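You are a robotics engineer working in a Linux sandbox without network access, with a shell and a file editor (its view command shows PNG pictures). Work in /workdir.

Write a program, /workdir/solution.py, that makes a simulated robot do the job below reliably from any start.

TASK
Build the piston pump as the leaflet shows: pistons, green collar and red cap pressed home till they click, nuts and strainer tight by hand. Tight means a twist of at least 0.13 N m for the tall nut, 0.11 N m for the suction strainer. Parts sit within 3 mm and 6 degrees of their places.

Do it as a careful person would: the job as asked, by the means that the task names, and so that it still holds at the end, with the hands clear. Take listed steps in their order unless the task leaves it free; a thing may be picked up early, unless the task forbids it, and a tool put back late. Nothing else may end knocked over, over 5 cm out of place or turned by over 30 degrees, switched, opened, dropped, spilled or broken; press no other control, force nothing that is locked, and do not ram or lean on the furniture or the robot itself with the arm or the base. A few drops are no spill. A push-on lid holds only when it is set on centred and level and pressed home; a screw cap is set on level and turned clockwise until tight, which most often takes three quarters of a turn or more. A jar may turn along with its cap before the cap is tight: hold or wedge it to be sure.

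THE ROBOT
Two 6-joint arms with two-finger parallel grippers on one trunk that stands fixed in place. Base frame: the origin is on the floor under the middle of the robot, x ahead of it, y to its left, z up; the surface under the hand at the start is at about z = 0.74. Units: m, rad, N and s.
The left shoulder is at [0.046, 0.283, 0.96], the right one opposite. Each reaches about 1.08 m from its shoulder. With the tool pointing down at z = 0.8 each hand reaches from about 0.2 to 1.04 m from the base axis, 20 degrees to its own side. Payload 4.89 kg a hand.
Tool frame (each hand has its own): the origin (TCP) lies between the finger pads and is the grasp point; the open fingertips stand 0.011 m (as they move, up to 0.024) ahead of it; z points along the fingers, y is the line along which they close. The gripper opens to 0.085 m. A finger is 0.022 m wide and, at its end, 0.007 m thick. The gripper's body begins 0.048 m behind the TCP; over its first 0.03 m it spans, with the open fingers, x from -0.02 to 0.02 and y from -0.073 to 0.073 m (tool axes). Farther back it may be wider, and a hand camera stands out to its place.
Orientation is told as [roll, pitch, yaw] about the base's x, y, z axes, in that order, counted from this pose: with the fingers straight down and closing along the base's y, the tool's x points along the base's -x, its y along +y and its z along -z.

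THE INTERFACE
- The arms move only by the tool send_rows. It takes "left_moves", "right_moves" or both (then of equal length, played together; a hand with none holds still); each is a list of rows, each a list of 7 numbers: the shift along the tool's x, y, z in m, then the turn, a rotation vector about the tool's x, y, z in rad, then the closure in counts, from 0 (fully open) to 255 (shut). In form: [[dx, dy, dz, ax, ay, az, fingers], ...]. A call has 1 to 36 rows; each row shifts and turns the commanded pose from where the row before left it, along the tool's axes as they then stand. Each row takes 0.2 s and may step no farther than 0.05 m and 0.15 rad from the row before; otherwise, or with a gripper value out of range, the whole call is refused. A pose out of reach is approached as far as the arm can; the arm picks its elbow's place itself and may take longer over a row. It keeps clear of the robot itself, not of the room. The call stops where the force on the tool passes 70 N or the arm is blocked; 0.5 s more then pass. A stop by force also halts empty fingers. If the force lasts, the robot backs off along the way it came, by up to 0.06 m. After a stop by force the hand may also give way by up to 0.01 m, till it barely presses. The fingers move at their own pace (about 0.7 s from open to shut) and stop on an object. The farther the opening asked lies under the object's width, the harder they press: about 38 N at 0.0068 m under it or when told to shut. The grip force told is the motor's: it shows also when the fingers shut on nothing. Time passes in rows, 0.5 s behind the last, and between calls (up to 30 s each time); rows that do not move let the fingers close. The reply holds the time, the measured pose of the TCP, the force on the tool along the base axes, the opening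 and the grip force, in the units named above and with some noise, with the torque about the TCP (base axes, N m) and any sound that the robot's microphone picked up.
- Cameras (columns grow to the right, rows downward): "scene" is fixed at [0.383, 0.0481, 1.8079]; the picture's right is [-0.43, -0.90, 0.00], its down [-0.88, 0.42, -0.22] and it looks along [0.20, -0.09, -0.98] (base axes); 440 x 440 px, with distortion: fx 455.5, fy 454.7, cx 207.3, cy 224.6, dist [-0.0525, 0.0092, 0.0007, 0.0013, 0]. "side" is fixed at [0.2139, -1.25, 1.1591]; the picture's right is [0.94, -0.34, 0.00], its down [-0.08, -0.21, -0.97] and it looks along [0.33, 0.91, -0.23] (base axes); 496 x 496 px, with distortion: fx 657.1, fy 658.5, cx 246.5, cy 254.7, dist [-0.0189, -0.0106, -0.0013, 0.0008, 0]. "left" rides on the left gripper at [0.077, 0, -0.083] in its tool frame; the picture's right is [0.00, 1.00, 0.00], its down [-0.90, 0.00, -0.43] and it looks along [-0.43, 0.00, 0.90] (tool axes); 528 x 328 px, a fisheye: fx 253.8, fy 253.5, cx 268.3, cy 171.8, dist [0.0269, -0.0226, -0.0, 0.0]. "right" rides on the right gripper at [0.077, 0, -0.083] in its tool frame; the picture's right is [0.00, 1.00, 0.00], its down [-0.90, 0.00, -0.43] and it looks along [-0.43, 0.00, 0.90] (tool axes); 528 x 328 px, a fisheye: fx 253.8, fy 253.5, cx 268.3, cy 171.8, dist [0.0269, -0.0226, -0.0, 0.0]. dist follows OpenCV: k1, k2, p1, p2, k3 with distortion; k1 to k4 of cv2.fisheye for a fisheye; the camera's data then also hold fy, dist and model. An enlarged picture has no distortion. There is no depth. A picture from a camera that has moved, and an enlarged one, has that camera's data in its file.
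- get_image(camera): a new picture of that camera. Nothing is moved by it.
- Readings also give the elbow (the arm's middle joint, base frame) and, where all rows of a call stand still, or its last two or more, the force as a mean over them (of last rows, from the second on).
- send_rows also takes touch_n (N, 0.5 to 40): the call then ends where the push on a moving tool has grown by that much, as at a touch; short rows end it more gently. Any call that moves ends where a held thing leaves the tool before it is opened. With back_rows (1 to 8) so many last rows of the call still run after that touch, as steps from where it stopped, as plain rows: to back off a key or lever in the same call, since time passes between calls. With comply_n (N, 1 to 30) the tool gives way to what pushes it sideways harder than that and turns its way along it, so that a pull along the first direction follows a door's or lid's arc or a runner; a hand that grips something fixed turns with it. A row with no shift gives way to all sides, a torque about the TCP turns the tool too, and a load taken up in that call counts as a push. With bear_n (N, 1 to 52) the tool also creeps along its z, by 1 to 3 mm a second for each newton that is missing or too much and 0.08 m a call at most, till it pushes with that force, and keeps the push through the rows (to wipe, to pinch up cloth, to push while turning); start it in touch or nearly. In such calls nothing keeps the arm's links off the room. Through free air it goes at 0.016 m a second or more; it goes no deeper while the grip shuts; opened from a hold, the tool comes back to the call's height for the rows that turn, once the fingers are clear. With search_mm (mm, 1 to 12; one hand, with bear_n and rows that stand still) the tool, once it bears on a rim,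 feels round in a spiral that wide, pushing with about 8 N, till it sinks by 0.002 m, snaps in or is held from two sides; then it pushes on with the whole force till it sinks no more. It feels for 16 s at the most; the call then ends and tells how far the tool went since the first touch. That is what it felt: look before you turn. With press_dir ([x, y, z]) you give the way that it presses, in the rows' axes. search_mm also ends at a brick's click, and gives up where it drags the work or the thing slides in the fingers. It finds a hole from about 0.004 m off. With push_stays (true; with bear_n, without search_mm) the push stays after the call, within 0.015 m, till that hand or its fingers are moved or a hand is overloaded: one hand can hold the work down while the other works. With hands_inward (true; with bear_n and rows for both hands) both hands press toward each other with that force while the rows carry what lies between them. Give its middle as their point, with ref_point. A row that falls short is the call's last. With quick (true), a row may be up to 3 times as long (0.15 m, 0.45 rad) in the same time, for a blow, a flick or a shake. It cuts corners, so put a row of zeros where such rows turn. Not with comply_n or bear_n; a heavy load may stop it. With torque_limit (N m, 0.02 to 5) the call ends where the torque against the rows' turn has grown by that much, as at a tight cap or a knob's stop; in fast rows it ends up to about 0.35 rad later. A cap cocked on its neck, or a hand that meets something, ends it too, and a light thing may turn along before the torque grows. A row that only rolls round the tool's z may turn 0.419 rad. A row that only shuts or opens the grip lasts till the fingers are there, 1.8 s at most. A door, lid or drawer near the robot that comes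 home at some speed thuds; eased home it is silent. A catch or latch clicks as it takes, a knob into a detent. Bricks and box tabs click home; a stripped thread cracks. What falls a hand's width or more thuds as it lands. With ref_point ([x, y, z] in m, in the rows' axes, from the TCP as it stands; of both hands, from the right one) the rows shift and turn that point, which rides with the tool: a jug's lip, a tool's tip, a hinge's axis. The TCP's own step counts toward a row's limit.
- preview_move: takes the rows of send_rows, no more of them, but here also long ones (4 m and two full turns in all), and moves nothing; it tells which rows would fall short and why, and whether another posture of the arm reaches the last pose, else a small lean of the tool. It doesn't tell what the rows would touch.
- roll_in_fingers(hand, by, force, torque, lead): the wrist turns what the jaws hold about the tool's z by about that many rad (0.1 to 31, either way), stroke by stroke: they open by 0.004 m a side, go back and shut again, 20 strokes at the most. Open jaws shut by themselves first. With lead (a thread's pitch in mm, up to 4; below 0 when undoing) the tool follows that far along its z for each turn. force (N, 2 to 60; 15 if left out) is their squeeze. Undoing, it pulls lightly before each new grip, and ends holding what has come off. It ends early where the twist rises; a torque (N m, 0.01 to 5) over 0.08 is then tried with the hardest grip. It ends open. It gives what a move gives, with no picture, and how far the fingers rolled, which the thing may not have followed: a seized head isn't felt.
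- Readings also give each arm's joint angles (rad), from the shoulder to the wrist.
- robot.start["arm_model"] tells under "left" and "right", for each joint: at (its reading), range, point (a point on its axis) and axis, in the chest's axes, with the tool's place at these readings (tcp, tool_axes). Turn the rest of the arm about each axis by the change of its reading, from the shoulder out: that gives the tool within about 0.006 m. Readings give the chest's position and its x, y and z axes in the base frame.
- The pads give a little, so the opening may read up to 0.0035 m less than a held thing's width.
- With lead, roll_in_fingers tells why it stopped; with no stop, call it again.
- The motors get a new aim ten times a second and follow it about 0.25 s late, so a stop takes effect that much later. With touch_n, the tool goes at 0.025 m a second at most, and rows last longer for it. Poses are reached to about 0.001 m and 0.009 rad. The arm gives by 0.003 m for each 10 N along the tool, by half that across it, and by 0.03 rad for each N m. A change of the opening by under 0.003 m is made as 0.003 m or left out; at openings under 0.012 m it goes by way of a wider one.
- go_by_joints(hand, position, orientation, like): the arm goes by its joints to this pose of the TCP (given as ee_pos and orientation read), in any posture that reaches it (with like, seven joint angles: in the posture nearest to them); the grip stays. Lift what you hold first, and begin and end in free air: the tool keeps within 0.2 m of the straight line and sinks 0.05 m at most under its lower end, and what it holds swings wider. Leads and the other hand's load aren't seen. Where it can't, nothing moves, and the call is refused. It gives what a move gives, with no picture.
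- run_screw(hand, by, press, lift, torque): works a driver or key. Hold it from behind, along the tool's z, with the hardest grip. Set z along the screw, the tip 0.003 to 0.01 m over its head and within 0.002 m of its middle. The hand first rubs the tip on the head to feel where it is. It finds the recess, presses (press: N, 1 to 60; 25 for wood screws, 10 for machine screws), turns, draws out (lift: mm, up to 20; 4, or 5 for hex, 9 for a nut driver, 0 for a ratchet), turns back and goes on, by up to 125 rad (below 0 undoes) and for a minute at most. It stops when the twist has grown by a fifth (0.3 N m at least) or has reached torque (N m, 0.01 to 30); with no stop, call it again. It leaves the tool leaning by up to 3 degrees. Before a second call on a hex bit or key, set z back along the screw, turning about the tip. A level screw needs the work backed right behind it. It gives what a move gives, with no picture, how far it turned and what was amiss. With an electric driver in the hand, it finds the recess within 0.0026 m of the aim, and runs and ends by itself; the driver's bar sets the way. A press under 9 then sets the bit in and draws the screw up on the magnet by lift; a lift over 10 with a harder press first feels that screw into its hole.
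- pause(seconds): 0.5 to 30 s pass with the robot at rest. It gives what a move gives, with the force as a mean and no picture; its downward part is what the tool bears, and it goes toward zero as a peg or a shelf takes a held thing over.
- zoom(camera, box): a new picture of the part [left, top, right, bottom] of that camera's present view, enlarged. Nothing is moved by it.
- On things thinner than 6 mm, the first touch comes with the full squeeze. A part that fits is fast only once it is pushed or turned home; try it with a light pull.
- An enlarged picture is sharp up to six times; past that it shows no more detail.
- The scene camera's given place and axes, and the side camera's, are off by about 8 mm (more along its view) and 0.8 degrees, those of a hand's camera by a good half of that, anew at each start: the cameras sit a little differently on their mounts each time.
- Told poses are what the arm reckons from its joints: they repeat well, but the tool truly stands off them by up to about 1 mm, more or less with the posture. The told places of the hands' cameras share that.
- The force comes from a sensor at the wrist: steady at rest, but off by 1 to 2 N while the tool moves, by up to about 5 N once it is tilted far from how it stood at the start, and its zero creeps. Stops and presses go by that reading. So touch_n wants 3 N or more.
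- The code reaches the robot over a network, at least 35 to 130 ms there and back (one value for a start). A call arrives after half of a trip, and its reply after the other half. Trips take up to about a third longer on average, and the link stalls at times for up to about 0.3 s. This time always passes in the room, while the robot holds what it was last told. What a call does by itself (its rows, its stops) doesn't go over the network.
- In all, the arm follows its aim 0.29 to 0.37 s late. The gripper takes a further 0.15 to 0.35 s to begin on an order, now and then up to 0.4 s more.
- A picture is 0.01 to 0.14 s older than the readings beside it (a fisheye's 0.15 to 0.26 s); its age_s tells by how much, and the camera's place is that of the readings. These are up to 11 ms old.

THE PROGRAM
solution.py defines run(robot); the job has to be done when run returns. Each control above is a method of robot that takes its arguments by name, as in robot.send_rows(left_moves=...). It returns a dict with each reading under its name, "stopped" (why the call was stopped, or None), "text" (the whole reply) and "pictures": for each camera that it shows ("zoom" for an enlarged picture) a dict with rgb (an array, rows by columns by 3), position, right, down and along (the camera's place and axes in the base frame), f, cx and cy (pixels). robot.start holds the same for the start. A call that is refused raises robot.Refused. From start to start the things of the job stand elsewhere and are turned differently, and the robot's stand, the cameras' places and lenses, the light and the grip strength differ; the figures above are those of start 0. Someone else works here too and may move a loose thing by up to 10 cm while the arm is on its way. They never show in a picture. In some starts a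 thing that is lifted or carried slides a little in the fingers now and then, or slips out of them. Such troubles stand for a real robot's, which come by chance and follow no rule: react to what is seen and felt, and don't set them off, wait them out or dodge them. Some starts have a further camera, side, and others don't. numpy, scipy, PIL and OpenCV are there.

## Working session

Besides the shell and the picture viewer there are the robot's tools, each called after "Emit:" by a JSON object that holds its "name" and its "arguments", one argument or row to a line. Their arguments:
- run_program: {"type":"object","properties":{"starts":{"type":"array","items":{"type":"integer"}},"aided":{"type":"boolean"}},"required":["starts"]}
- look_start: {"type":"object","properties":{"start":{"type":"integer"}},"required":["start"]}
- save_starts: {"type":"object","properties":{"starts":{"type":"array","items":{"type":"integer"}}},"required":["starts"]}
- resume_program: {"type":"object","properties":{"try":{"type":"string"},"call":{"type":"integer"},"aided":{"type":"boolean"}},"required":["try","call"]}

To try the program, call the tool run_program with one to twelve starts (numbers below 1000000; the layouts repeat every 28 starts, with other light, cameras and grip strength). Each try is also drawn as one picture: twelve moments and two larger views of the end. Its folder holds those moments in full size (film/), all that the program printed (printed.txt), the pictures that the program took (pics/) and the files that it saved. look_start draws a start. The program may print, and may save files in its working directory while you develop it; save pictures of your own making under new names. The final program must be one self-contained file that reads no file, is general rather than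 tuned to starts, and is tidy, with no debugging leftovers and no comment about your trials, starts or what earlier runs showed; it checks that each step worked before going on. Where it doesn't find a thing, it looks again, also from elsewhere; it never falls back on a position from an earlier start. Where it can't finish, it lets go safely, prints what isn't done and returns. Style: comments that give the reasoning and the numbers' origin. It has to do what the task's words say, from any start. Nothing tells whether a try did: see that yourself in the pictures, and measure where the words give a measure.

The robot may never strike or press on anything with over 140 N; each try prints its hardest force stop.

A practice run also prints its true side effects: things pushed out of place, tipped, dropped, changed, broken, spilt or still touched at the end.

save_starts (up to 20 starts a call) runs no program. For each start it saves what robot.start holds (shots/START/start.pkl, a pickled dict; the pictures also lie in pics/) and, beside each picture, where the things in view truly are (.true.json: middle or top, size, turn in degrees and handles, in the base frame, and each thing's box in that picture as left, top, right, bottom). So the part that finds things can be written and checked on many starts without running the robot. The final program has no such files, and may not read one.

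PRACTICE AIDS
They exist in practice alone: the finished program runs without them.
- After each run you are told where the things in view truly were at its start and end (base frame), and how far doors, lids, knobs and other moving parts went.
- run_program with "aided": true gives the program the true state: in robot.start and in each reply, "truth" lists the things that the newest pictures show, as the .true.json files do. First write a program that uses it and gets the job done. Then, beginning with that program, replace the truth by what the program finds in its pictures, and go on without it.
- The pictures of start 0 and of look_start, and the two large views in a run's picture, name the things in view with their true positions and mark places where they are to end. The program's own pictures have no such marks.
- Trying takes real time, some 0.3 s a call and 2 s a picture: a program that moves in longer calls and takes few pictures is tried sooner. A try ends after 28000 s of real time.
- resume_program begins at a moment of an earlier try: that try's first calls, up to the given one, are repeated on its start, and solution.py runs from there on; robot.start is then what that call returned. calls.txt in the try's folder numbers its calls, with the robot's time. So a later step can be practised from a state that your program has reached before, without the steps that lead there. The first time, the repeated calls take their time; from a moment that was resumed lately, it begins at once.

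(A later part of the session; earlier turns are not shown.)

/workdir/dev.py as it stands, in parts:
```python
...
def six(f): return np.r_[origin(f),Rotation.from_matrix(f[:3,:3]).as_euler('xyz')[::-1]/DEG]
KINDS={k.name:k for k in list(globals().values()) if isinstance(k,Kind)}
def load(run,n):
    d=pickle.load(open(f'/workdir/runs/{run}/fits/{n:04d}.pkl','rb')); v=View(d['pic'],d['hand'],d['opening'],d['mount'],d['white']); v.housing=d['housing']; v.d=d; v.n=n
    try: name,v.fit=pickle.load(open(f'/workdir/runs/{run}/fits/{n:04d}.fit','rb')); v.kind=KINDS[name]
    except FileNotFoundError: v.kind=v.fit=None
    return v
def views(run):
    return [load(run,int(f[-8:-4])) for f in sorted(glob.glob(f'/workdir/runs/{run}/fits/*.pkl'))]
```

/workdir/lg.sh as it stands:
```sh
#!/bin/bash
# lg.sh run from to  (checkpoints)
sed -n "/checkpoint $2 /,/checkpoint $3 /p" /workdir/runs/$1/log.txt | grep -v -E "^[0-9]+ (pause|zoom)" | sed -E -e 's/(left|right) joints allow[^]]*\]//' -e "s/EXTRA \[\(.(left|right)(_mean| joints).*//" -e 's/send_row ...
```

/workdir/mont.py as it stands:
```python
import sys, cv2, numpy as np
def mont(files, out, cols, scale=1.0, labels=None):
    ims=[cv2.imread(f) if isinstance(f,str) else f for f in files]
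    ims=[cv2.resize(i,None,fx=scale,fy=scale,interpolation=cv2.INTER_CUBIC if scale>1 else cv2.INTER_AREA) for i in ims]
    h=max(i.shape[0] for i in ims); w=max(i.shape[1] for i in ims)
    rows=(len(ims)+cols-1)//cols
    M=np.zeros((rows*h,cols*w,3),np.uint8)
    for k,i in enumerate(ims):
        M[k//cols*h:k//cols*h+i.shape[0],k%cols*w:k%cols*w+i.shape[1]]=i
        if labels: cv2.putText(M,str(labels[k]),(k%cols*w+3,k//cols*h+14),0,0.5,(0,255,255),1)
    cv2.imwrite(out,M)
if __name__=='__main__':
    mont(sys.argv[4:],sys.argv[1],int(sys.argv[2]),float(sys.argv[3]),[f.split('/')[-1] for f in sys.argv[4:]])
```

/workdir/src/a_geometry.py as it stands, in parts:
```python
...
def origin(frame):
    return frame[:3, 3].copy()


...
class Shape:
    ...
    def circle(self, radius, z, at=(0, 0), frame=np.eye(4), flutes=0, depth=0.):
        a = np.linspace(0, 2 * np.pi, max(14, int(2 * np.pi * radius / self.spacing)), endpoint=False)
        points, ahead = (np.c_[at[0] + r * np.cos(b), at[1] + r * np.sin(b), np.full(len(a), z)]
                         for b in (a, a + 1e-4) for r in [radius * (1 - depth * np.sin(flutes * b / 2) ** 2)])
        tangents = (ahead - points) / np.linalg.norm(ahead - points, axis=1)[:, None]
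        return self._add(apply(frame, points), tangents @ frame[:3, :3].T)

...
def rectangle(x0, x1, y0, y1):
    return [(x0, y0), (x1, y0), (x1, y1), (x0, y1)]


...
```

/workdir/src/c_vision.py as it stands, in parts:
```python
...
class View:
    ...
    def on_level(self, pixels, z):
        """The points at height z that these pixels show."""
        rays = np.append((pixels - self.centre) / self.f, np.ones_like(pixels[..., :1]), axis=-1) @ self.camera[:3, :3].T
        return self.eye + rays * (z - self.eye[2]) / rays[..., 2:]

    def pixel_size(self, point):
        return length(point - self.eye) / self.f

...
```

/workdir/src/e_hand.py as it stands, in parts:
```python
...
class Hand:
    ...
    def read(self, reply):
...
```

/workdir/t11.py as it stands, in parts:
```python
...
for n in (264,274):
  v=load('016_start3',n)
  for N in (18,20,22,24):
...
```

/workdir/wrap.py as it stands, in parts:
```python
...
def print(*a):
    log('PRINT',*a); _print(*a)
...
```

```bash
cd /workdir && W=215 ./lg.sh 020_start3 14 17 | grep -v "c=17[0-9] " | cut -d'|' -f1-5 | sed -e 's/err\[[^]]*\]//' | head -120; cat runs/020_start3/printed.txt | tail -5
```

```text
==== checkpoint 14 resumed
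398 right=10 c=0 | t691 at[-13.5 -222.7 108.3 0.5 0.5 0.2]  F[-0.3 0.4 0.8] Tq[-0.08 -0.04 0.] w85.3 f0.1 
 fit@400 tall nut scan 0.94 q 0.88 in housing [-14.1 -223.9 16. 62.3 0. -0.] in hand [0.1 -1.5 -92.4 61.9 -0. -0.4]
 fit@400 tall nut scan 0.89 q 0.47 in housing [-17.8 -223.9 24. 54.3 0. -0.] in hand [-3.8 -1.4 -84.4 53.8 -0.1 -0.4]
 fit@400 tall nut scan 0.91 q 0.50 in housing [-12.3 -228.8 20.9 120.6 34.2 -0.8] in hand [1.8 -6.4 -87.4 119.9 34.5 -1.1]
 fit@400 tall nut scan 0.91 q 0.50 in housing [-10.2 -227.3 21. -176.5 30.8 19.9] in hand [3.8 -4.9 -87.3 -176.9 31.2 20.1]
 fit@404 tall nut scan 0.95 q 0.95 in housing [-13.9 -224. 16. 62.4 0. -0.] in hand [0.4 -0.5 -42.6 60. -0. -0.2]
406 right=1 c=255 | t700 at[-13.9 -223.9 44.3 2.4 0.2 0.1]  F[-0.3 0.6 0.6] Tq[-0.08 -0.04 0.] w17.2 f34.2 
407 right=36 c=255 | t709 at[27.9 47.5 134.8 172.1 0.2 0.1]  F[-0.2 0.2 0.2] Tq[-0.03 -0.05 0.02] w17.2 f33.8 
 fit@409 tall nut scan 0.76 q 0.79 in housing [27.9 47.7 107. -128. 0. 0.2] in hand [0.2 -0.3 -27.9 60. 0. -0.1]
 held [-0.09 -0.03 -28.32 59.96 -0.04 -0.18]
410 right=1 c=255 | t711 at[28. 47.7 129.9 172. 0.2 0.1]  F[0. 0.6 0.8] Tq[-0.12 -0.01 -0.01] w17.2 f33.9 
411 right=11 touch_n=7 c=255 | t713 at[27.8 47.5 124.1 172. 0.2 0.1]  F[0.7 0.6 0.1] Tq[-0.1 -0.04 -0.02] w17.2 f33.4 || stopped in row 6: TOUCH EXTRA [('stopped in row 6 (right hand)', "the force o
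412 right=36 torque_limit=0.12 c=255 | t721 at[27.7 47.5 123.1 -115.6 0.2 0.1]  F[0.3 0.9 -0.5] Tq[-0.1 -0.06 0.01] w17.2 f33.7 
413 right=17 c=213 | t726 at[27.2 47.5 124.5 -176.1 -0.2 0.1]  F[0.4 0.2 0.5] Tq[-0.03 0.03 0.01] w17.2 f19.0 
414 right=13 torque_limit=0.08 c=213 | t729 at[27.5 47. 123.3 -116.1 -0.3 0.]  F[1.7 -2.1 0.1] Tq[-0.15 -0.03 0.02] w17.2 f19.4 
 turned 10.262771735711542 torque 0.02
415 right=17 c=213 | t735 at[27.6 47.5 123.2 -175.6 -0.1 -0.1]  F[-0.5 0.5 0.2] Tq[-0.13 -0.09 0.01] w16.8 f19.9 
416 right=13 torque_limit=0.08 c=213 | t739 at[27.6 47.4 121.8 -115.8 -0.2 0.1]  F[0.1 0.3 -2.3] Tq[0. -0.04 0.03] w16.8 f19.1 
 turned 15.50280301670264 torque 0.03
417 right=17 c=213 | t746 at[27.7 47.7 122.9 -175.8 -0.2 0.1]  F[-1.5 0.5 3.9] Tq[-0.21 -0.1 -0.01] w16.8 f19.4 
418 right=13 torque_limit=0.08 c=213 | t751 at[27.7 47.3 121.5 -115.7 -0.2 0.1]  F[0.2 0.8 0.8] Tq[-0.11 0.01 0.01] w17.2 f19.7 
 turned 20.73637233884732 torque 0.01
419 right=17 c=213 | t756 at[27.9 47.6 120.9 -175.8 -0.1 0.1]  F[0. 0.6 1.6] Tq[-0.08 0.07 0.] w17.2 f19.7 
420 right=13 torque_limit=0.08 c=213 | t762 at[27.9 47.5 119.6 -115.7 -0.2 -0.1]  F[0.6 0.4 -1.9] Tq[-0.01 0.08 0.01] w17.2 f19.9 
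 turned 25.970403697142217 torque 0.01
421 right=17 c=213 | t769 at[27.8 47.5 120.6 -175.8 -0.3 0.2]  F[0.2 0.9 1.4] Tq[-0.13 -0.06 0.01] w17.2 f19.5 
422 right=13 torque_limit=0.08 c=213 | t772 at[27.6 47.5 119.4 -115.7 0.1 0.]  F[0.4 1.4 1.3] Tq[-0.32 0.01 0.03] w17.2 f19.6 
 turned 31.204716439542242 torque 0.03
423 right=17 c=213 | t778 at[27.2 47.5 118.1 -175.9 -0.1 0.1]  F[-1.1 0. 1.6] Tq[-0.06 -0.02 -0.02] w17.2 f19.5 
424 right=13 torque_limit=0.08 c=213 | t782 at[27.4 47.3 116.9 -115.6 -0.2 0.]  F[-0.5 0.5 -1.8] Tq[0.06 -0.06 0.01] w17.2 f19.4 
 turned 36.43446601442487 torque 0.01
425 right=17 c=213 | t789 at[27.8 47.5 118.4 -176.1 -0.1 0.2]  F[0.1 0. 3.1] Tq[0.02 0. 0.01] w17.2 f19.8 
426 right=36 torque_limit=0.08 c=213 | t801 at[27.8 47.5 116.7 -115.4 -0.2 -0.1]  F[-1.8 -0.6 4.4] Tq[-0.14 0.02 0.05] w17.2 f19.8 
 turned 41.65965132160446 torque 0.05
427 right=17 c=213 | t806 at[27.9 47.5 115.7 -175.7 -0.3 0.1]  F[0.2 0.1 0.8] Tq[-0.06 0.02 0.04] w17.2 f19.3 
428 right=36 torque_limit=0.08 c=213 | t812 at[27.9 47.4 115.2 65.2 0. 0.2]  F[-0.7 0.7 1.3] Tq[-0.14 -0.06 -0.01] w17.2 f19.9 || stopped in row 15: the torque grew by the amount asked EXTRA [('stop
 turned 43.73868265499863 torque -0.01
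429 right=1 c=255 | t813 at[27.9 47.4 115.2 65.4 0. 0.2]  F[-0.1 1.1 1.1] Tq[-0.1 -0.09 0.01] w17.2 f33.9 
430 right=1 c=255 | t814 at[27.9 47.4 115.2 63.4 0. 0.2]  F[0.5 1. 0.7] Tq[-0.12 0.03 0.04] w17.2 f33.6 
 torque 0.04
431 right=1 c=255 | t815 at[27.9 47.4 115.2 61.1 0. 0.2]  F[-0.6 0.1 1.1] Tq[0.01 -0.02 0.06] w17.2 f33.5 
 torque 0.06
432 right=1 c=255 | t816 at[27.9 47.4 115.2 58.6 0. 0.2]  F[-0.2 0.1 1.3] Tq[-0.02 -0.01 0.05] w17.2 f34.4 
 torque 0.05
433 right=1 c=255 | t817 at[27.9 47.4 115.2 56.6 -0.1 0.2]  F[-0.6 0.4 2.5] Tq[-0.09 0.01 0.05] w17.2 f33.9 
 torque 0.05
434 right=1 c=255 | t818 at[27.9 47.4 115.2 54.1 -0.1 0.2]  F[-0.8 0.2 1.9] Tq[-0.1 -0.01 0.05] w17.2 f33.3 
 torque 0.05
435 right=1 c=255 | t819 at[27.9 47.4 115.2 51.9 -0.1 0.2]  F[1.1 1.2 1.2] Tq[-0.17 0.01 0.05] w17.2 f33.7 
 torque 0.05
436 right=1 c=255 | t820 at[27.9 47.4 115.2 49.6 -0.1 0.2]  F[-0.3 1.1 1.3] Tq[-0.16 -0.06 0.05] w17.2 f33.5 
 torque 0.05
437 right=1 c=255 | t821 at[27.9 47.4 115.2 47.3 -0.1 0.3]  F[0.6 0.9 1.3] Tq[0.01 -0.05 0.05] w17.2 f33.4 
 torque 0.05
438 right=1 c=255 | t822 at[27.9 47.4 115.2 45.2 -0.1 0.2]  F[-0.5 0.6 1.4] Tq[-0.05 -0.13 0.05] w17.2 f33.0 
 torque 0.05
439 right=1 c=255 | t823 at[27.8 47.4 115.3 42.8 -0.1 0.3]  F[-2.1 0.3 2.8] Tq[-0.13 -0.12 0.04] w17.2 f33.2 
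 torque 0.04
440 right=1 c=255 | t824 at[27.8 47.4 115.3 40.4 -0.1 0.3]  F[-0.2 0.8 2.3] Tq[-0.23 0.11 0.02] w17.2 f33.8 
 torque 0.02
441 right=1 c=255 | t825 at[27.8 47.4 115.3 38.3 -0.1 0.3]  F[-0.6 -0.1 1.2] Tq[-0.06 -0.04 0.02] w17.2 f33.6 
 torque 0.02
442 right=1 c=255 | t826 at[27.8 47.4 115.3 35.7 -0.1 0.3]  F[-0.7 0.7 1.2] Tq[-0.12 -0.13 0.02] w17.2 f34.0 
 torque 0.02
443 right=1 c=255 | t827 at[27.8 47.4 115.3 33.7 -0.1 0.3]  F[-0.1 0.9 1.5] Tq[-0.11 -0.13 0.02] w17.2 f34.2 
 torque 0.02
444 right=1 c=255 | t828 at[27.8 47.4 115.3 31. -0.1 0.3]  F[-0.5 0.5 1.2] Tq[-0.09 -0.05 0.02] w17.2 f33.5 
 torque 0.02
445 right=1 c=255 | t829 at[27.8 47.4 115.3 29.1 0. 0.2]  F[0.3 0.5 1.] Tq[-0.05 0. 0.05] w17.2 f34.2 
 torque 0.05
446 right=1 c=255 | t830 at[27.8 47.4 115.3 26.7 0. 0.3]  F[0.6 1.1 0.9] Tq[-0.13 -0.07 0.05] w17.2 f33.7 
 torque 0.05
447 right=1 c=255 | t831 at[27.8 47.4 115.3 24.4 0. 0.2]  F[0.7 0.8 1.3] Tq[-0.12 0.04 0.09] w17.2 f33.6 
 torque 0.09
448 right=1 c=255 | t832 at[27.8 47.4 115.2 22.4 0. 0.2]  F[0.2 1.2 0.9] Tq[-0.12 -0.1 0.07] w17.2 f34.1 
 torque 0.07
449 right=1 c=255 | t833 at[27.8 47.4 115.2 19.8 0. 0.2]  F[-0.1 0.5 0.5] Tq[-0.13 0.02 0.09] w17.2 f33.7 
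 torque 0.09
450 right=1 c=255 | t834 at[27.8 47.4 115.2 17.7 0. 0.2]  F[-0.5 0.1 1.7] Tq[-0.01 -0.1 0.08] w17.2 f34.1 
 torque 0.08
451 right=1 c=255 | t835 at[27.8 47.4 115.2 15.2 0. 0.2]  F[0.9 0.8 0.7] Tq[-0.11 -0.09 0.08] w17.2 f34.2 
 torque 0.08
452 right=1 c=255 | t836 at[27.8 47.4 115.2 13.1 0. 0.2]  F[0.4 0.8 0.6] Tq[-0.13 -0.07 0.1] w17.2 f33.9 
 torque 0.1
453 right=1 c=255 | t837 at[27.8 47.4 115.2 10.8 0. 0.2]  F[0.4 0.3 1.4] Tq[-0.03 -0.02 0.1] w17.2 f33.9 
 torque 0.1
454 right=1 c=255 | t838 at[27.8 47.4 115.2 8.4 0. 0.2]  F[0.5 1.3 1.1] Tq[-0.17 -0.08 0.08] w17.2 f33.8 
 torque 0.08
455 right=1 c=183 | t839 at[27.8 47.4 115.2 8.4 0. 0.2]  F[-0.6 1. 1.] Tq[-0.16 -0.09 0.] w23.9 f0.0 
456 right=1 c=183 | t840 at[27.4 47.4 128.6 8.4 -0.1 0.2]  F[-0.3 0.6 0.4] Tq[-0.11 -0.04 -0.01] w24.4 f0.0 
457 right=4 c=183 | t842 at[-25.8 0.2 167.7 -0.3 0.2 0.2]  F[0.6 0.9 1.2] Tq[-0.16 0.09 -0.01] w24.4 f0.0 
458 right=1 c=0 | t844 at[-25.7 0.4 167.6 -0.2 0.3 0.1]  F[0.3 1. 1.1] Tq[-0.16 0.04 0.] w85.3 f0.1 
 housing moved [-0.07 0.44 0.15]
 fit@462 tall nut scan 0.85 q 0.82 in housing [27. 47.2 86. 11.8 -0. -0.1] in hand [52.8 47.4 -81.5 12.1 -0.3 -0.3]
==== checkpoint 15 call 462 real 409s
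463 right=10 c=0 | t850 at[49.3 -210.6 108.8 0.1 0. -0.1]  F[0. -0.1 0.4] Tq[-0.01 0. 0.02] w85.3 f0.1 
 fit@465 tall nut scan 0.91 q 0.89 in housing [49. -210.4 16. 4.5 0. -0.] in hand [-0. 0.3 -92.8 4.4 -0. 0.1]
 fit@465 tall nut scan 0.89 q 0.49 in housing [45.2 -210.1 24. 13.2 0. -0.] in hand [-3.8 0.6 -84.8 13.1 -0. 0.1]
 fit@465 tall nut scan 0.91 q 0.51 in housing [50.8 -215.4 21. 121.9 34.3 -0.4] in hand [1.7 -4.7 -87.8 121.8 34.2 -0.5]
 fit@465 tall nut scan 0.90 q 0.48 in housing [52.8 -213.8 21. -175.1 30.2 20.4] in hand [3.7 -3.1 -87.8 -175.2 30.2 20.2]
 fit@470 tall nut scan 0.93 q 0.91 in housing [49.1 -210.8 16. 4.6 0. -0.] in hand [0.2 -0.2 -43. 0.1 -0.3 0.1]
472 right=1 c=255 | t860 at[48.9 -210.7 44.3 4.5 0.3 -0.1]  F[-0.1 0.7 1.4] Tq[-0.12 0.01 0.02] w16.8 f33.6 
473 right=34 c=255 | t868 at[27.9 -47.8 135.1 162.8 0.2 -0.1]  F[-0.3 1. 1.1] Tq[-0.18 -0.05 0.01] w16.8 f33.8 
 fit@475 tall nut scan 0.72 q 0.78 in housing [27.6 -47.3 107. 162.9 -0. -0.] in hand [0.6 -0.4 -28.3 0. -0.3 0.1]
 held [0.34 0.06 -28.3 0.02 -0.29 0.11]
476 right=1 c=255 | t870 at[27.9 -47.7 129.9 162.8 0.2 -0.1]  F[0. 0. 0.8] Tq[-0.02 0.01 -0.01] w16.8 f33.7 
477 right=11 touch_n=7 c=255 | t872 at[27.7 -48.3 124.3 162.8 0.2 -0.1]  F[-0.8 0.7 2.1] Tq[-0.17 -0.02 0.] w16.8 f34.1 || stopped in row 6: TOUCH EXTRA [('stopped in row 6 (right hand)', "the force 
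478 right=36 torque_limit=0.12 c=255 | t880 at[27.8 -47.6 122.8 -125.1 -0.1 -0.1]  F[-0.7 -3.3 1.6] Tq[-0.02 -0.06 0.03] w17.2 f33.6 
479 right=17 c=213 | t885 at[27.9 -47.9 122.9 175.1 -0.1 0.4]  F[-1.1 -2.4 0.5] Tq[-0.07 -0.09 0.02] w16.8 f19.5 
480 right=13 torque_limit=0.08 c=213 | t889 at[27.7 -47.6 121.8 -124.9 -0.3 0.1]  F[-1.6 -3. 1.1] Tq[-0.15 0.02 0.04] w16.8 f20.1 
 turned 10.263163105612815 torque 0.04
481 right=17 c=213 | t894 at[28. -47.9 122.3 175.3 0. 0.4]  F[1.8 -2.3 1.1] Tq[-0.2 -0.18 0.] w16.8 f19.3 
482 right=13 torque_limit=0.08 c=213 | t897 at[27.6 -48.3 122.2 90.1 0.2 0.]  F[0.5 -0.4 2.2] Tq[-0.1 0.19 -0.04] w16.8 f18.6 || stopped in row 5: the torque grew by the amount asked EXTRA [('stoppe
 turned 11.74962477719826 torque -0.04
483 right=1 c=255 | t898 at[27.6 -48.3 122.2 90.9 0.2 0.1]  F[1.1 0.9 0.9] Tq[-0.1 0.09 0.02] w16.8 f33.4 
484 right=1 c=255 | t899 at[27.6 -48.3 122.2 88.7 0.2 0.1]  F[0.6 1. 0.9] Tq[-0.18 0.06 0.06] w16.8 f34.2 
 torque 0.06
485 right=1 c=255 | t900 at[27.6 -48.3 122.2 86.4 0.2 0.1]  F[0.3 1.3 0.9] Tq[-0.16 -0.06 0.04] w16.8 f33.2 
 torque 0.04
fitted 19 calls 633 real 1076
```

```bash
cd /workdir && W=400 ./lg.sh 020_start3 15 19 | grep -v -E "fit@|^ torque" | sed -E -e 's/err\[[^]]*\]//' -e 's/EXTRA.*//' | awk '{print}' | cut -c1-190 | awk 'NR>14' | grep -v -E "Tq\[[^ ]+ [^ ]+ -?0\.0?[0-6]?\] w1[67].* f3" | head -100; cat runs/020_start3/printed.txt | head
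```

```text
 turned 10.263163105612815 torque 0.04
481 right=17 c=213 | t894 at[28. -47.9 122.3 175.3 0. 0.4]  F[1.8 -2.3 1.1] Tq[-0.2 -0.18 0.] w16.8 f19.3 
482 right=13 torque_limit=0.08 c=213 | t897 at[27.6 -48.3 122.2 90.1 0.2 0.]  F[0.5 -0.4 2.2] Tq[-0.1 0.19 -0.04] w16.8 f18.6 || stopped in row 5: the torque grew by the amount asked 
 turned 11.74962477719826 torque -0.04
491 right=1 c=255 | t906 at[27.5 -48.3 122.1 72.7 0.2 0.1]  F[-0.9 0.7 2.7] Tq[-0.17 0.09 0.19] w17.2 f34.1 
492 right=1 c=255 | t907 at[27.5 -48.2 122.1 70.6 0.2 0.1]  F[-1.3 0.7 1.6] Tq[-0.19 -0.09 0.27] w17.2 f33.1 
493 right=1 c=183 | t909 at[27.5 -48.2 122.2 70. 0.2 0.1]  F[-0.5 0.9 0.9] Tq[-0.14 -0.08 -0.01] w24.4 f0.1 
494 right=1 c=183 | t910 at[27.1 -48.3 135.1 70. 0.2 -0.]  F[-0.5 0.7 0.2] Tq[-0.1 -0.07 -0.02] w24.4 f0.0 
495 right=14 c=183 | t913 at[-25.3 0.6 168.2 -0.4 0. -0.]  F[0.3 0.2 1.1] Tq[-0.05 0.03 0.] w24.4 f0.0 
496 right=1 c=0 | t915 at[-25.3 0.6 168.1 -0.3 0. -0.]  F[0.6 0.1 0.8] Tq[-0.04 0.07 0.] w85.3 f0.0 
 housing moved [0. 0.12 0.]
==== checkpoint 16 call 500 real 569s
501 right=10 c=0 | t921 at[22.9 -256.1 115.9 20.4 0.1 -0.]  F[-0.3 0.2 0.5] Tq[-0.06 -0.05 0.] w85.3 f0.1 
504 right=1 c=174 | t924 at[22.8 -256.1 115.9 20.4 0.1 -0.]  F[-0.3 0.2 0.6] Tq[-0.05 -0.03 -0.01] w26.9 f0.0 
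505 right=10 c=174 | t927 at[29.1 -253.5 58.6 -32.7 0.1 -0.2]  F[-0.3 0.1 1.] Tq[-0.04 -0.05 0.01] w26.5 f0.1 
508 right=5 touch_n=5.0 c=174 | t930 at[28.9 -253.6 44.3 -32.8 -0.1 -0.1]  F[-0.4 0.8 1.3] Tq[-0.12 -0.08 -0.01] w26.5 f0.0 
 held [-0.82 -0. -28.51 60.07 0.14 0.25]
517 right=17 c=213 | t960 at[-52.8 -11.7 123.2 -178.6 -0.3 0.]  F[0.3 1. 0.9] Tq[-0.16 -0.02 0.] w17.2 f19.6 
518 right=13 torque_limit=0.08 c=213 | t963 at[-53.8 -10.9 122.2 -89.2 -0.1 -0.4]  F[-1.6 0.6 1.] Tq[-0.02 -0.1 -0.05] w17.2 f19.8 || stopped in row 13: the torque grew by the amount asked 
 turned 9.751928270206925 torque -0.05
545 right=1 c=183 | t992 at[-53.3 -11.2 122. -146.2 -0.4 -0.1]  F[-0.5 0.6 1.5] Tq[-0.12 -0.07 -0.01] w24.4 f0.1 
546 right=1 c=183 | t993 at[-54.3 -11.1 135.1 -146.2 -0.3 -0.1]  F[-0.6 0.7 1.] Tq[-0.11 -0.09 0.] w24.4 f0.1 
547 right=28 c=183 | t999 at[-25.3 0.5 168. -0.2 0.1 -0.]  F[0.1 0.9 0.6] Tq[-0.15 0.01 -0.02] w24.4 f0.1 
548 right=1 c=0 | t1001 at[-25.4 0.5 168. -0.2 0.1 -0.]  F[0.3 0.9 0.6] Tq[-0.15 0.05 -0.01] w85.3 f0.0 
 housing moved [0. -0.14 0.03]
==== checkpoint 17 call 552 real 802s
553 right=14 c=0 | t1007 at[-201.5 -304.6 94.9 -0.2 0.1 -0.]  F[-0.2 0. 0.5] Tq[-0.05 -0.05 0.] w85.3 f0.0 
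556 right=1 c=165 | t1010 at[-201.6 -304.5 95. -0.5 0.1 -0.]  F[-0.8 -0.1 0.4] Tq[-0.03 -0.12 0.01] w30.4 f0.1 
557 right=2 c=165 | t1012 at[-200.1 -305.2 45.7 -0.5 0.1 -0.]  F[-0.3 -0.2 0.9] Tq[0.01 -0.06 -0.01] w30.4 f0.0 
560 right=6 touch_n=5.0 c=165 | t1015 at[-200.7 -304.9 28.7 -0.5 0.1 -0.]  F[-0.3 0.7 1.2] Tq[-0.13 -0.05 0.01] w30.4 f0.0 
561 right=1 c=255 | t1016 at[-200.7 -304.9 28.8 -0.5 0.1 -0.]  F[-0.5 0.6 1.2] Tq[-0.12 -0.08 0.] w19.9 f33.8 
562 right=18 c=255 | t1021 at[-27.1 38.1 139.7 -0. 0.2 -0.]  F[-0.5 0. 1.2] Tq[-0.01 -0.06 0.] w19.9 f33.6 
 held [-0.04 -0. -28.8 0. -0.11 -0.]
565 right=1 c=255 | t1023 at[-26.8 37.6 134.6 -0. 0.2 -0.1]  F[-0.4 0.1 1.1] Tq[-0.05 -0.06 0.01] w19.9 f33.4 
566 right=1 c=255 | t1024 at[-26.8 37.6 134.8 -0. 0.2 -0.1]  F[-0.5 -0.1 1.1] Tq[-0.02 -0.08 0.01] w19.9 f33.7 
567 right=1 c=255 | t1025 at[-27.7 38. 134.7 -0. 0.2 -0.1]  F[-0.1 0.4 0.8] Tq[-0.1 -0.02 0.01] w19.9 f33.9 
568 right=11 touch_n=7 c=255 | t1027 at[-26.7 39.3 130.2 -0. 0. 0.2]  F[1.2 1.5 -0.4] Tq[0.02 -0.09 -0.01] w19.9 f34.1 || stopped in row 7: TOUCH 
569 right=8 bear_n=9 search_mm=3.5 press_dir=[-0. -0. 1.] c=255 | t1033 at[-26.7 39.4 121.2 -0.1 0.1 -0.5]  F[-0.4 1.2 2.] Tq[-0.26 0.04 -0.03] w19.9 f34.4 || the right tool went since the f
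570 right=1 c=174 | t1035 at[-26.6 39.5 121.3 -0.1 -0.1 -0.2]  F[0. 0.2 1.5] Tq[-0.05 -0.01 0.] w26.9 f0.0 
571 right=1 c=174 | t1036 at[-26.9 39.4 137.5 -0.1 -0.1 -0.2]  F[0.5 0.5 0.5] Tq[-0.09 0.07 0.] w26.9 f0.1 
572 right=1 c=174 | t1037 at[-27.1 38.4 135.5 -0.1 -0.1 -0.2]  F[0.1 0.7 0.7] Tq[-0.13 0.01 0.] w26.9 f0.0 
573 right=1 c=255 | t1038 at[-27.1 38.4 135.5 -0.1 -0.1 -0.2]  F[0.1 0.5 0.7] Tq[-0.11 0.02 -0.01] w0.0 f27.0 
574 right=15 touch_n=25 c=255 | t1041 at[-26.9 38.7 133.2 -0.1 0. -0.2]  F[0.2 1.2 4.] Tq[-0.2 0.12 0.02] w0.0 f26.8 || stopped in row 11: TOUCH 
575 right=1 c=255 | t1042 at[-28.2 37.9 134.5 -0.1 -0.2 0.3]  F[-0.3 0.2 0.4] Tq[-0.05 -0.05 0.] w0.0 f26.9 
576 right=3 c=255 | t1044 at[-26.4 0.1 167.8 -0.6 0.4 -0.]  F[-0.2 0.2 1.4] Tq[-0.05 -0.01 -0.01] w0.0 f26.9 
577 right=1 c=0 | t1046 at[-26.4 0.3 167.8 -0.6 0.4 -0.1]  F[-0.1 0.5 1.1] Tq[-0.09 0. 0.] w85.3 f0.0 
 housing moved [-0.06 0.09 0.01]
==== checkpoint 18 call 581 real 877s
582 right=9 c=0 | t1051 at[-90.4 -210.3 117.7 -0.5 0. -0.1]  F[-0.6 0.9 0.3] Tq[-0.15 -0.1 0.] w85.3 f0.2 
585 right=1 c=125 | t1054 at[-90.2 -210.2 117.8 -0.5 -0.1 -0.2]  F[-0.4 0.8 0.2] Tq[-0.13 -0.06 -0.01] w43.3 f0.2 
586 right=2 c=125 | t1056 at[-89.6 -210.3 67.4 -0.5 0. -0.1]  F[0.4 0.3 1.2] Tq[-0.07 0.05 0.02] w43.3 f0.1 
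589 right=8 touch_n=5.0 c=125 | t1059 at[-89.3 -210.2 44.9 -0.5 -0.1 -0.2]  F[-0.5 -0.1 0.5] Tq[-0.01 -0.07 0.01] w43.3 f0.1 
590 right=1 c=255 | t1061 at[-89.4 -210.2 45. -0.5 -0.1 -0.2]  F[0. 0.7 1.] Tq[-0.13 0.01 0.01] w33.2 f33.7 
591 right=36 c=255 | t1070 at[46.3 0.1 148.9 167.2 -0.3 -0.1]  F[0.1 0.4 0.3] Tq[-0.1 -0.02 0.] w33.2 f34.1 
 held [-0.57 0.13 -45. 0. 0.11 0.17]
594 right=1 c=255 | t1072 at[47.5 -0.1 143.5 167.1 -0.3 -0.1]  F[-0.4 0.2 0.5] Tq[-0.03 -0.07 -0.01] w33.2 f33.4 
595 right=1 c=255 | t1073 at[46.6 0.1 143.7 167.2 -0.3 -0.1]  F[0.3 0.3 0.9] Tq[-0.05 0.04 0.01] w33.2 f34.1 
596 right=9 touch_n=7 c=255 | t1075 at[46.9 0.5 137.8 167.1 -0.2 -0.2]  F[0.4 0.6 0.9] Tq[-0.05 -0.06 -0.01] w33.2 f33.5 || stopped in row 7: TOUCH 
597 right=36 torque_limit=0.12 c=255 | t1083 at[47.1 -0.3 137.9 -120.7 0.2 0.]  F[3.3 0.9 3.1] Tq[-0.17 -0.14 0.01] w33.2 f33.8 
598 right=17 c=164 | t1089 at[46. 1.8 139.3 179.4 0.2 -0.3]  F[-1.7 6.7 3.1] Tq[-0.18 0.05 0.] w34.0 f18.5 
599 right=36 torque_limit=0.08 c=164 | t1090 at[46. 2.2 139.3 173.3 0.3 -0.1]  F[-0.1 1.1 1.7] Tq[-0.1 0. -0.02] w34.0 f18.6 || stopped in row 3: the torque grew by the amount asked 
 turned 5.134192527143499 torque -0.02
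600 right=1 c=255 | t1091 at[46.1 2.2 139.3 173.4 0.3 -0.1]  F[0.4 1. 1.] Tq[-0.07 -0.12 0.01] w34.0 f32.8 
601 right=1 c=255 | t1092 at[45.9 2.5 139.5 171.4 0.4 -0.1]  F[0.2 0.8 1.8] Tq[-0.13 -0.01 0.04] w34.0 f32.5 
602 right=1 c=255 | t1093 at[45.9 2.6 139.5 168.8 0.5 0.1]  F[-0.2 0.7 1.] Tq[-0.12 -0.1 0.04] w34.0 f33.4 
603 right=1 c=255 | t1094 at[45.8 2.6 139.4 166.9 0.6 0.]  F[1.1 3.8 0.4] Tq[-0.33 0.07 0.06] w34.0 f33.1 
604 right=1 c=255 | t1095 at[45.9 2.7 139.5 164.4 0.4 0.1]  F[1.8 4.5 0.7] Tq[-0.33 0.11 0.04] w34.0 f32.6 
605 right=1 c=255 | t1096 at[45.9 2.8 139.4 162.3 0.5 0.1]  F[1.7 5.1 1.3] Tq[-0.44 -0.08 0.06] w34.0 f32.7 
606 right=1 c=255 | t1097 at[45.9 3. 139.4 159.7 0.7 0.2]  F[1.5 4.3 0.9] Tq[-0.34 -0.01 0.07] w34.0 f32.4 
607 right=1 c=255 | t1098 at[46. 3. 139.4 157.4 0.5 0.2]  F[1.9 4.3 0.5] Tq[-0.36 0.18 0.04] w34.0 f32.9 
608 right=1 c=255 | t1099 at[46.4 3.2 139.3 155.2 0.6 0.3]  F[2.3 4.6 0.1] Tq[-0.37 -0.04 0.05] w34.0 f33.0 
609 right=1 c=255 | t1100 at[46.4 3.2 139.3 153.3 0.7 0.3]  F[2. 4.4 0.7] Tq[-0.32 0.11 0.05] w34.0 f32.9 
610 right=1 c=255 | t1101 at[46.5 3.3 139.3 150.8 0.8 0.3]  F[1.5 4.4 0.5] Tq[-0.36 0.03 0.03] w34.0 f33.1 
611 right=1 c=255 | t1102 at[46.6 3.4 139.3 148.3 0.4 0.3]  F[1.2 3.9 1.2] Tq[-0.25 0.12 0.02] w34.0 f32.9 
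612 right=1 c=255 | t1103 at[46.7 3.5 139.3 146.1 0.5 0.3]  F[0.5 4.3 0.5] Tq[-0.38 0. 0.02] w34.0 f33.3 
613 right=1 c=255 | t1104 at[46.8 3.6 139.3 143.7 0.5 0.3]  F[1. 4.3 0.9] Tq[-0.34 0.07 0.04] w34.0 f32.8 
614 right=1 c=255 | t1105 at[46.8 3.6 139.3 141.4 0.4 0.3]  F[2.9 7.1 0.8] Tq[-0.32 0.22 0.05] w34.0 f32.8 
615 right=1 c=255 | t1106 at[46.9 3.6 139.3 139.1 0.2 0.2]  F[2.2 7.1 0.8] Tq[-0.34 0.1 0.03] w34.0 f32.6 
616 right=1 c=255 | t1107 at[46.9 3.6 139.3 137.1 0.3 0.2]  F[2.3 6.7 -0.2] Tq[-0.31 0.16 0.05] w34.0 f33.3 
617 right=1 c=255 | t1108 at[46.8 3.5 139.2 134.5 0.1 0.1]  F[2.7 7. 0.9] Tq[-0.34 0.21 0.03] w34.0 f33.1 
618 right=1 c=255 | t1109 at[46.8 3.5 139.2 132.3 0.2 0.]  F[3.8 7.1 0.4] Tq[-0.36 0.49 0.02] w34.0 f33.2 
619 right=1 c=255 | t1110 at[46.9 3.6 139.2 130.1 0.1 0.]  F[2.6 7. 0.4] Tq[-0.19 0.32 0.04] w34.0 f33.1 
620 right=1 c=255 | t1111 at[47. 3.6 139.2 127.7 0.1 -0.1]  F[2.7 5.9 0.8] Tq[0.05 0.29 0.02] w34.0 f33.3 
621 right=1 c=255 | t1112 at[47.1 3.7 139.2 125.4 0. -0.1]  F[5.1 6. 0.7] Tq[-0.08 0.27 0.01] w34.0 f33.0 
622 right=1 c=255 | t1113 at[47.1 3.7 139.2 123.2 0.2 -0.2]  F[5.3 6.2 1.2] Tq[-0.13 0.07 0.04] w34.0 f33.6 
623 right=1 c=255 | t1114 at[47.2 3.8 139.2 120.9 0.2 -0.3]  F[5.5 5.9 0.4] Tq[-0.04 0.03 0.05] w34.0 f32.6 
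624 right=1 c=255 | t1115 at[47.2 3.9 139.1 118.5 0.3 -0.4]  F[6.2 6.8 0.9] Tq[-0.18 0.07 0.05] w34.0 f32.9 
625 right=1 c=255 | t1116 at[47.2 3.9 139.1 116.6 0.3 -0.4]  F[5.8 6.2 0.4] Tq[-0.1 0.03 0.04] w34.0 f32.5 
626 right=1 c=134 | t1118 at[47.3 4. 139.1 116.5 0.3 -0.3]  F[0.1 0. 0.4] Tq[-0.04 0.01 0.] w40.3 f0.1 
627 right=1 c=134 | t1119 at[45.8 1.7 160.7 116.2 0.2 -0.3]  F[0. 0.5 0.] Tq[-0.08 0. -0.02] w40.3 f0.0 
628 right=22 c=134 | t1124 at[-26.1 0.5 167.5 -0.6 0. 0.2]  F[0.9 0.4 0.7] Tq[-0.06 0.12 -0.01] w40.3 f0.1 
629 right=1 c=0 | t1126 at[-26.1 0.3 168. -0.6 0. 0.2]  F[0.5 1.2 0.9] Tq[-0.2 0.08 -0.01] w85.3 f0.0 
 housing moved [-0.16 -0.13 -0.03]
==== checkpoint 19 call 633 real 1076s
fitted 19 calls 633 real 1076
```

```bash
cd /workdir && cat t4.py; python3 - <<'E'
exec(open('dev.py').read())
for v in views('016_start3')[:22]: print(v.n, v.rgb.shape, round(v.f), round(v.pixel_size(v.on_level(np.array(v.rgb.shape[1::-1])/2,740)),2))
st=pickle.load(open('runs/016_start3/state00.pkl','rb')); print(st['clutter'].shape, six(st['housing']))
im=np.full((900,1300,3),255,np.uint8)
H=st['housing']
px=lambda p:(int(650-(p[1]-H[1,3])),int(550-(p[0]-H[0,3])))
for p in st['clutter']: cv2.circle(im,px(p),1,(255,0,0) if p[2]-H[2,3]<20 else (0,0,0),-1)
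for n,f,q in st['loose']:
    cv2.circle(im,px(origin(f)),int(KINDS[n].radius),(0,0,255),1); cv2.putText(im,n[:9],px(origin(f)),0,.4,(0,120,0))
cv2.rectangle(im,px(origin(H)+91),px(origin(H)-91),(0,150,0))
cv2.imwrite('v/map.png',im)
E
```

```text
from dev import *
import sys
ims=[]
for d in sorted(glob.glob('runs/010*/data.pkl')):
    H,T,idx=pickle.load(open(d,'rb')); cal=pickle.load(open(d.replace('data','cal'),'rb')); al=[]; t0=time.time()
    for i in idx:
        if i[0]!='survey': continue
        m,h,w=cal[i[1]]; v=mkview(i,m,w)
        th,bl=things_in(v,h,ON_THE_BENCH+[RACK]); al+=th
        im=v.rgb.astype(np.uint8)[...,::-1].copy()
        for t in distinct(th):
            over(v,t.kind.shape,t.frame,im=im); u=v.project(t.middle); cv2.putText(im,f'{t.kind.name[-7:]} {t.quality:.2f}',(int(u[0])-40,int(u[1])-22),0,.55,(0,255,255),1)
        if d[14:16]==sys.argv[1]: ims.append(im)
    print(d,round(time.time()-t0,1))
    print('  ',[(t.kind.name[-8:],round(t.quality,2),round(min([length((np.array(q['centre'])*1e3-t.middle)[:2]) for q in T.get(t.kind.name,[])],default=-1)),round(tilt_of(t.frame)/DEG))+((origin(t.frame)-origin(h),round(yaw_of(t.frame)/DEG,1)) if t.kind is RACK else ()) for t in distinct(al)])
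    print('   rivals',[(t.kind.name[-6:],o.kind.name[-6:],round(o.quality,2)) for t in distinct(al) for o in al if o.overlaps(t) and o.kind is not t.kind])
mont(ims,'v/a.png',4,.75)
4 (528, 528, 3) 431 1.07
7 (528, 528, 3) 638 0.44
10 (528, 528, 3) 635 0.43
13 (528, 528, 3) 578 0.45
16 (528, 528, 3) 869 0.42
19 (528, 528, 3) 578 0.45
23 (528, 528, 3) 634 0.44
26 (528, 528, 3) 638 0.43
29 (528, 528, 3) 574 0.45
32 (528, 528, 3) 864 0.42
35 (528, 528, 3) 578 0.45
38 (528, 528, 3) 538 0.76
41 (528, 528, 3) 502 0.8
44 (528, 528, 3) 534 0.76
47 (528, 528, 3) 502 0.8
51 (528, 528, 3) 541 0.76
54 (528, 528, 3) 505 0.8
57 (528, 528, 3) 541 0.76
60 (528, 528, 3) 505 0.8
64 (528, 528, 3) 1102 0.17
68 (528, 528, 3) 1133 0.12
73 (528, 528, 3) 919 0.2
(35576, 3) [ 533.68 -115.49  738.84   -0.05    0.      0.  ]
```

View /workdir/v/map.png

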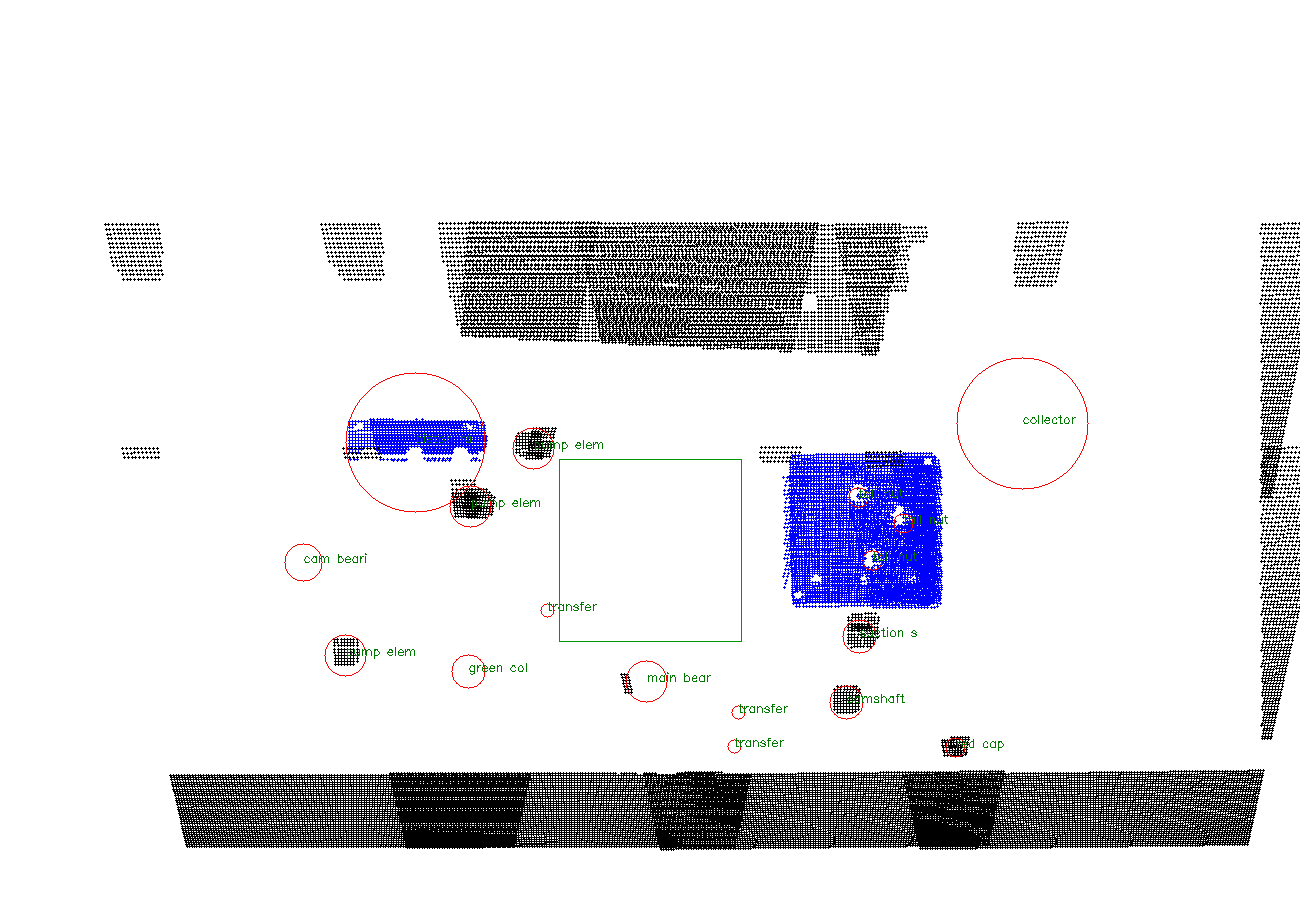

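```bash
cd /workdir && python3 mont.py v/a.png 4 0.7 runs/016_start3/fits/00{38,41,44,47,51,54,57,60}.jpg && echo ok
```

```text
ok
```

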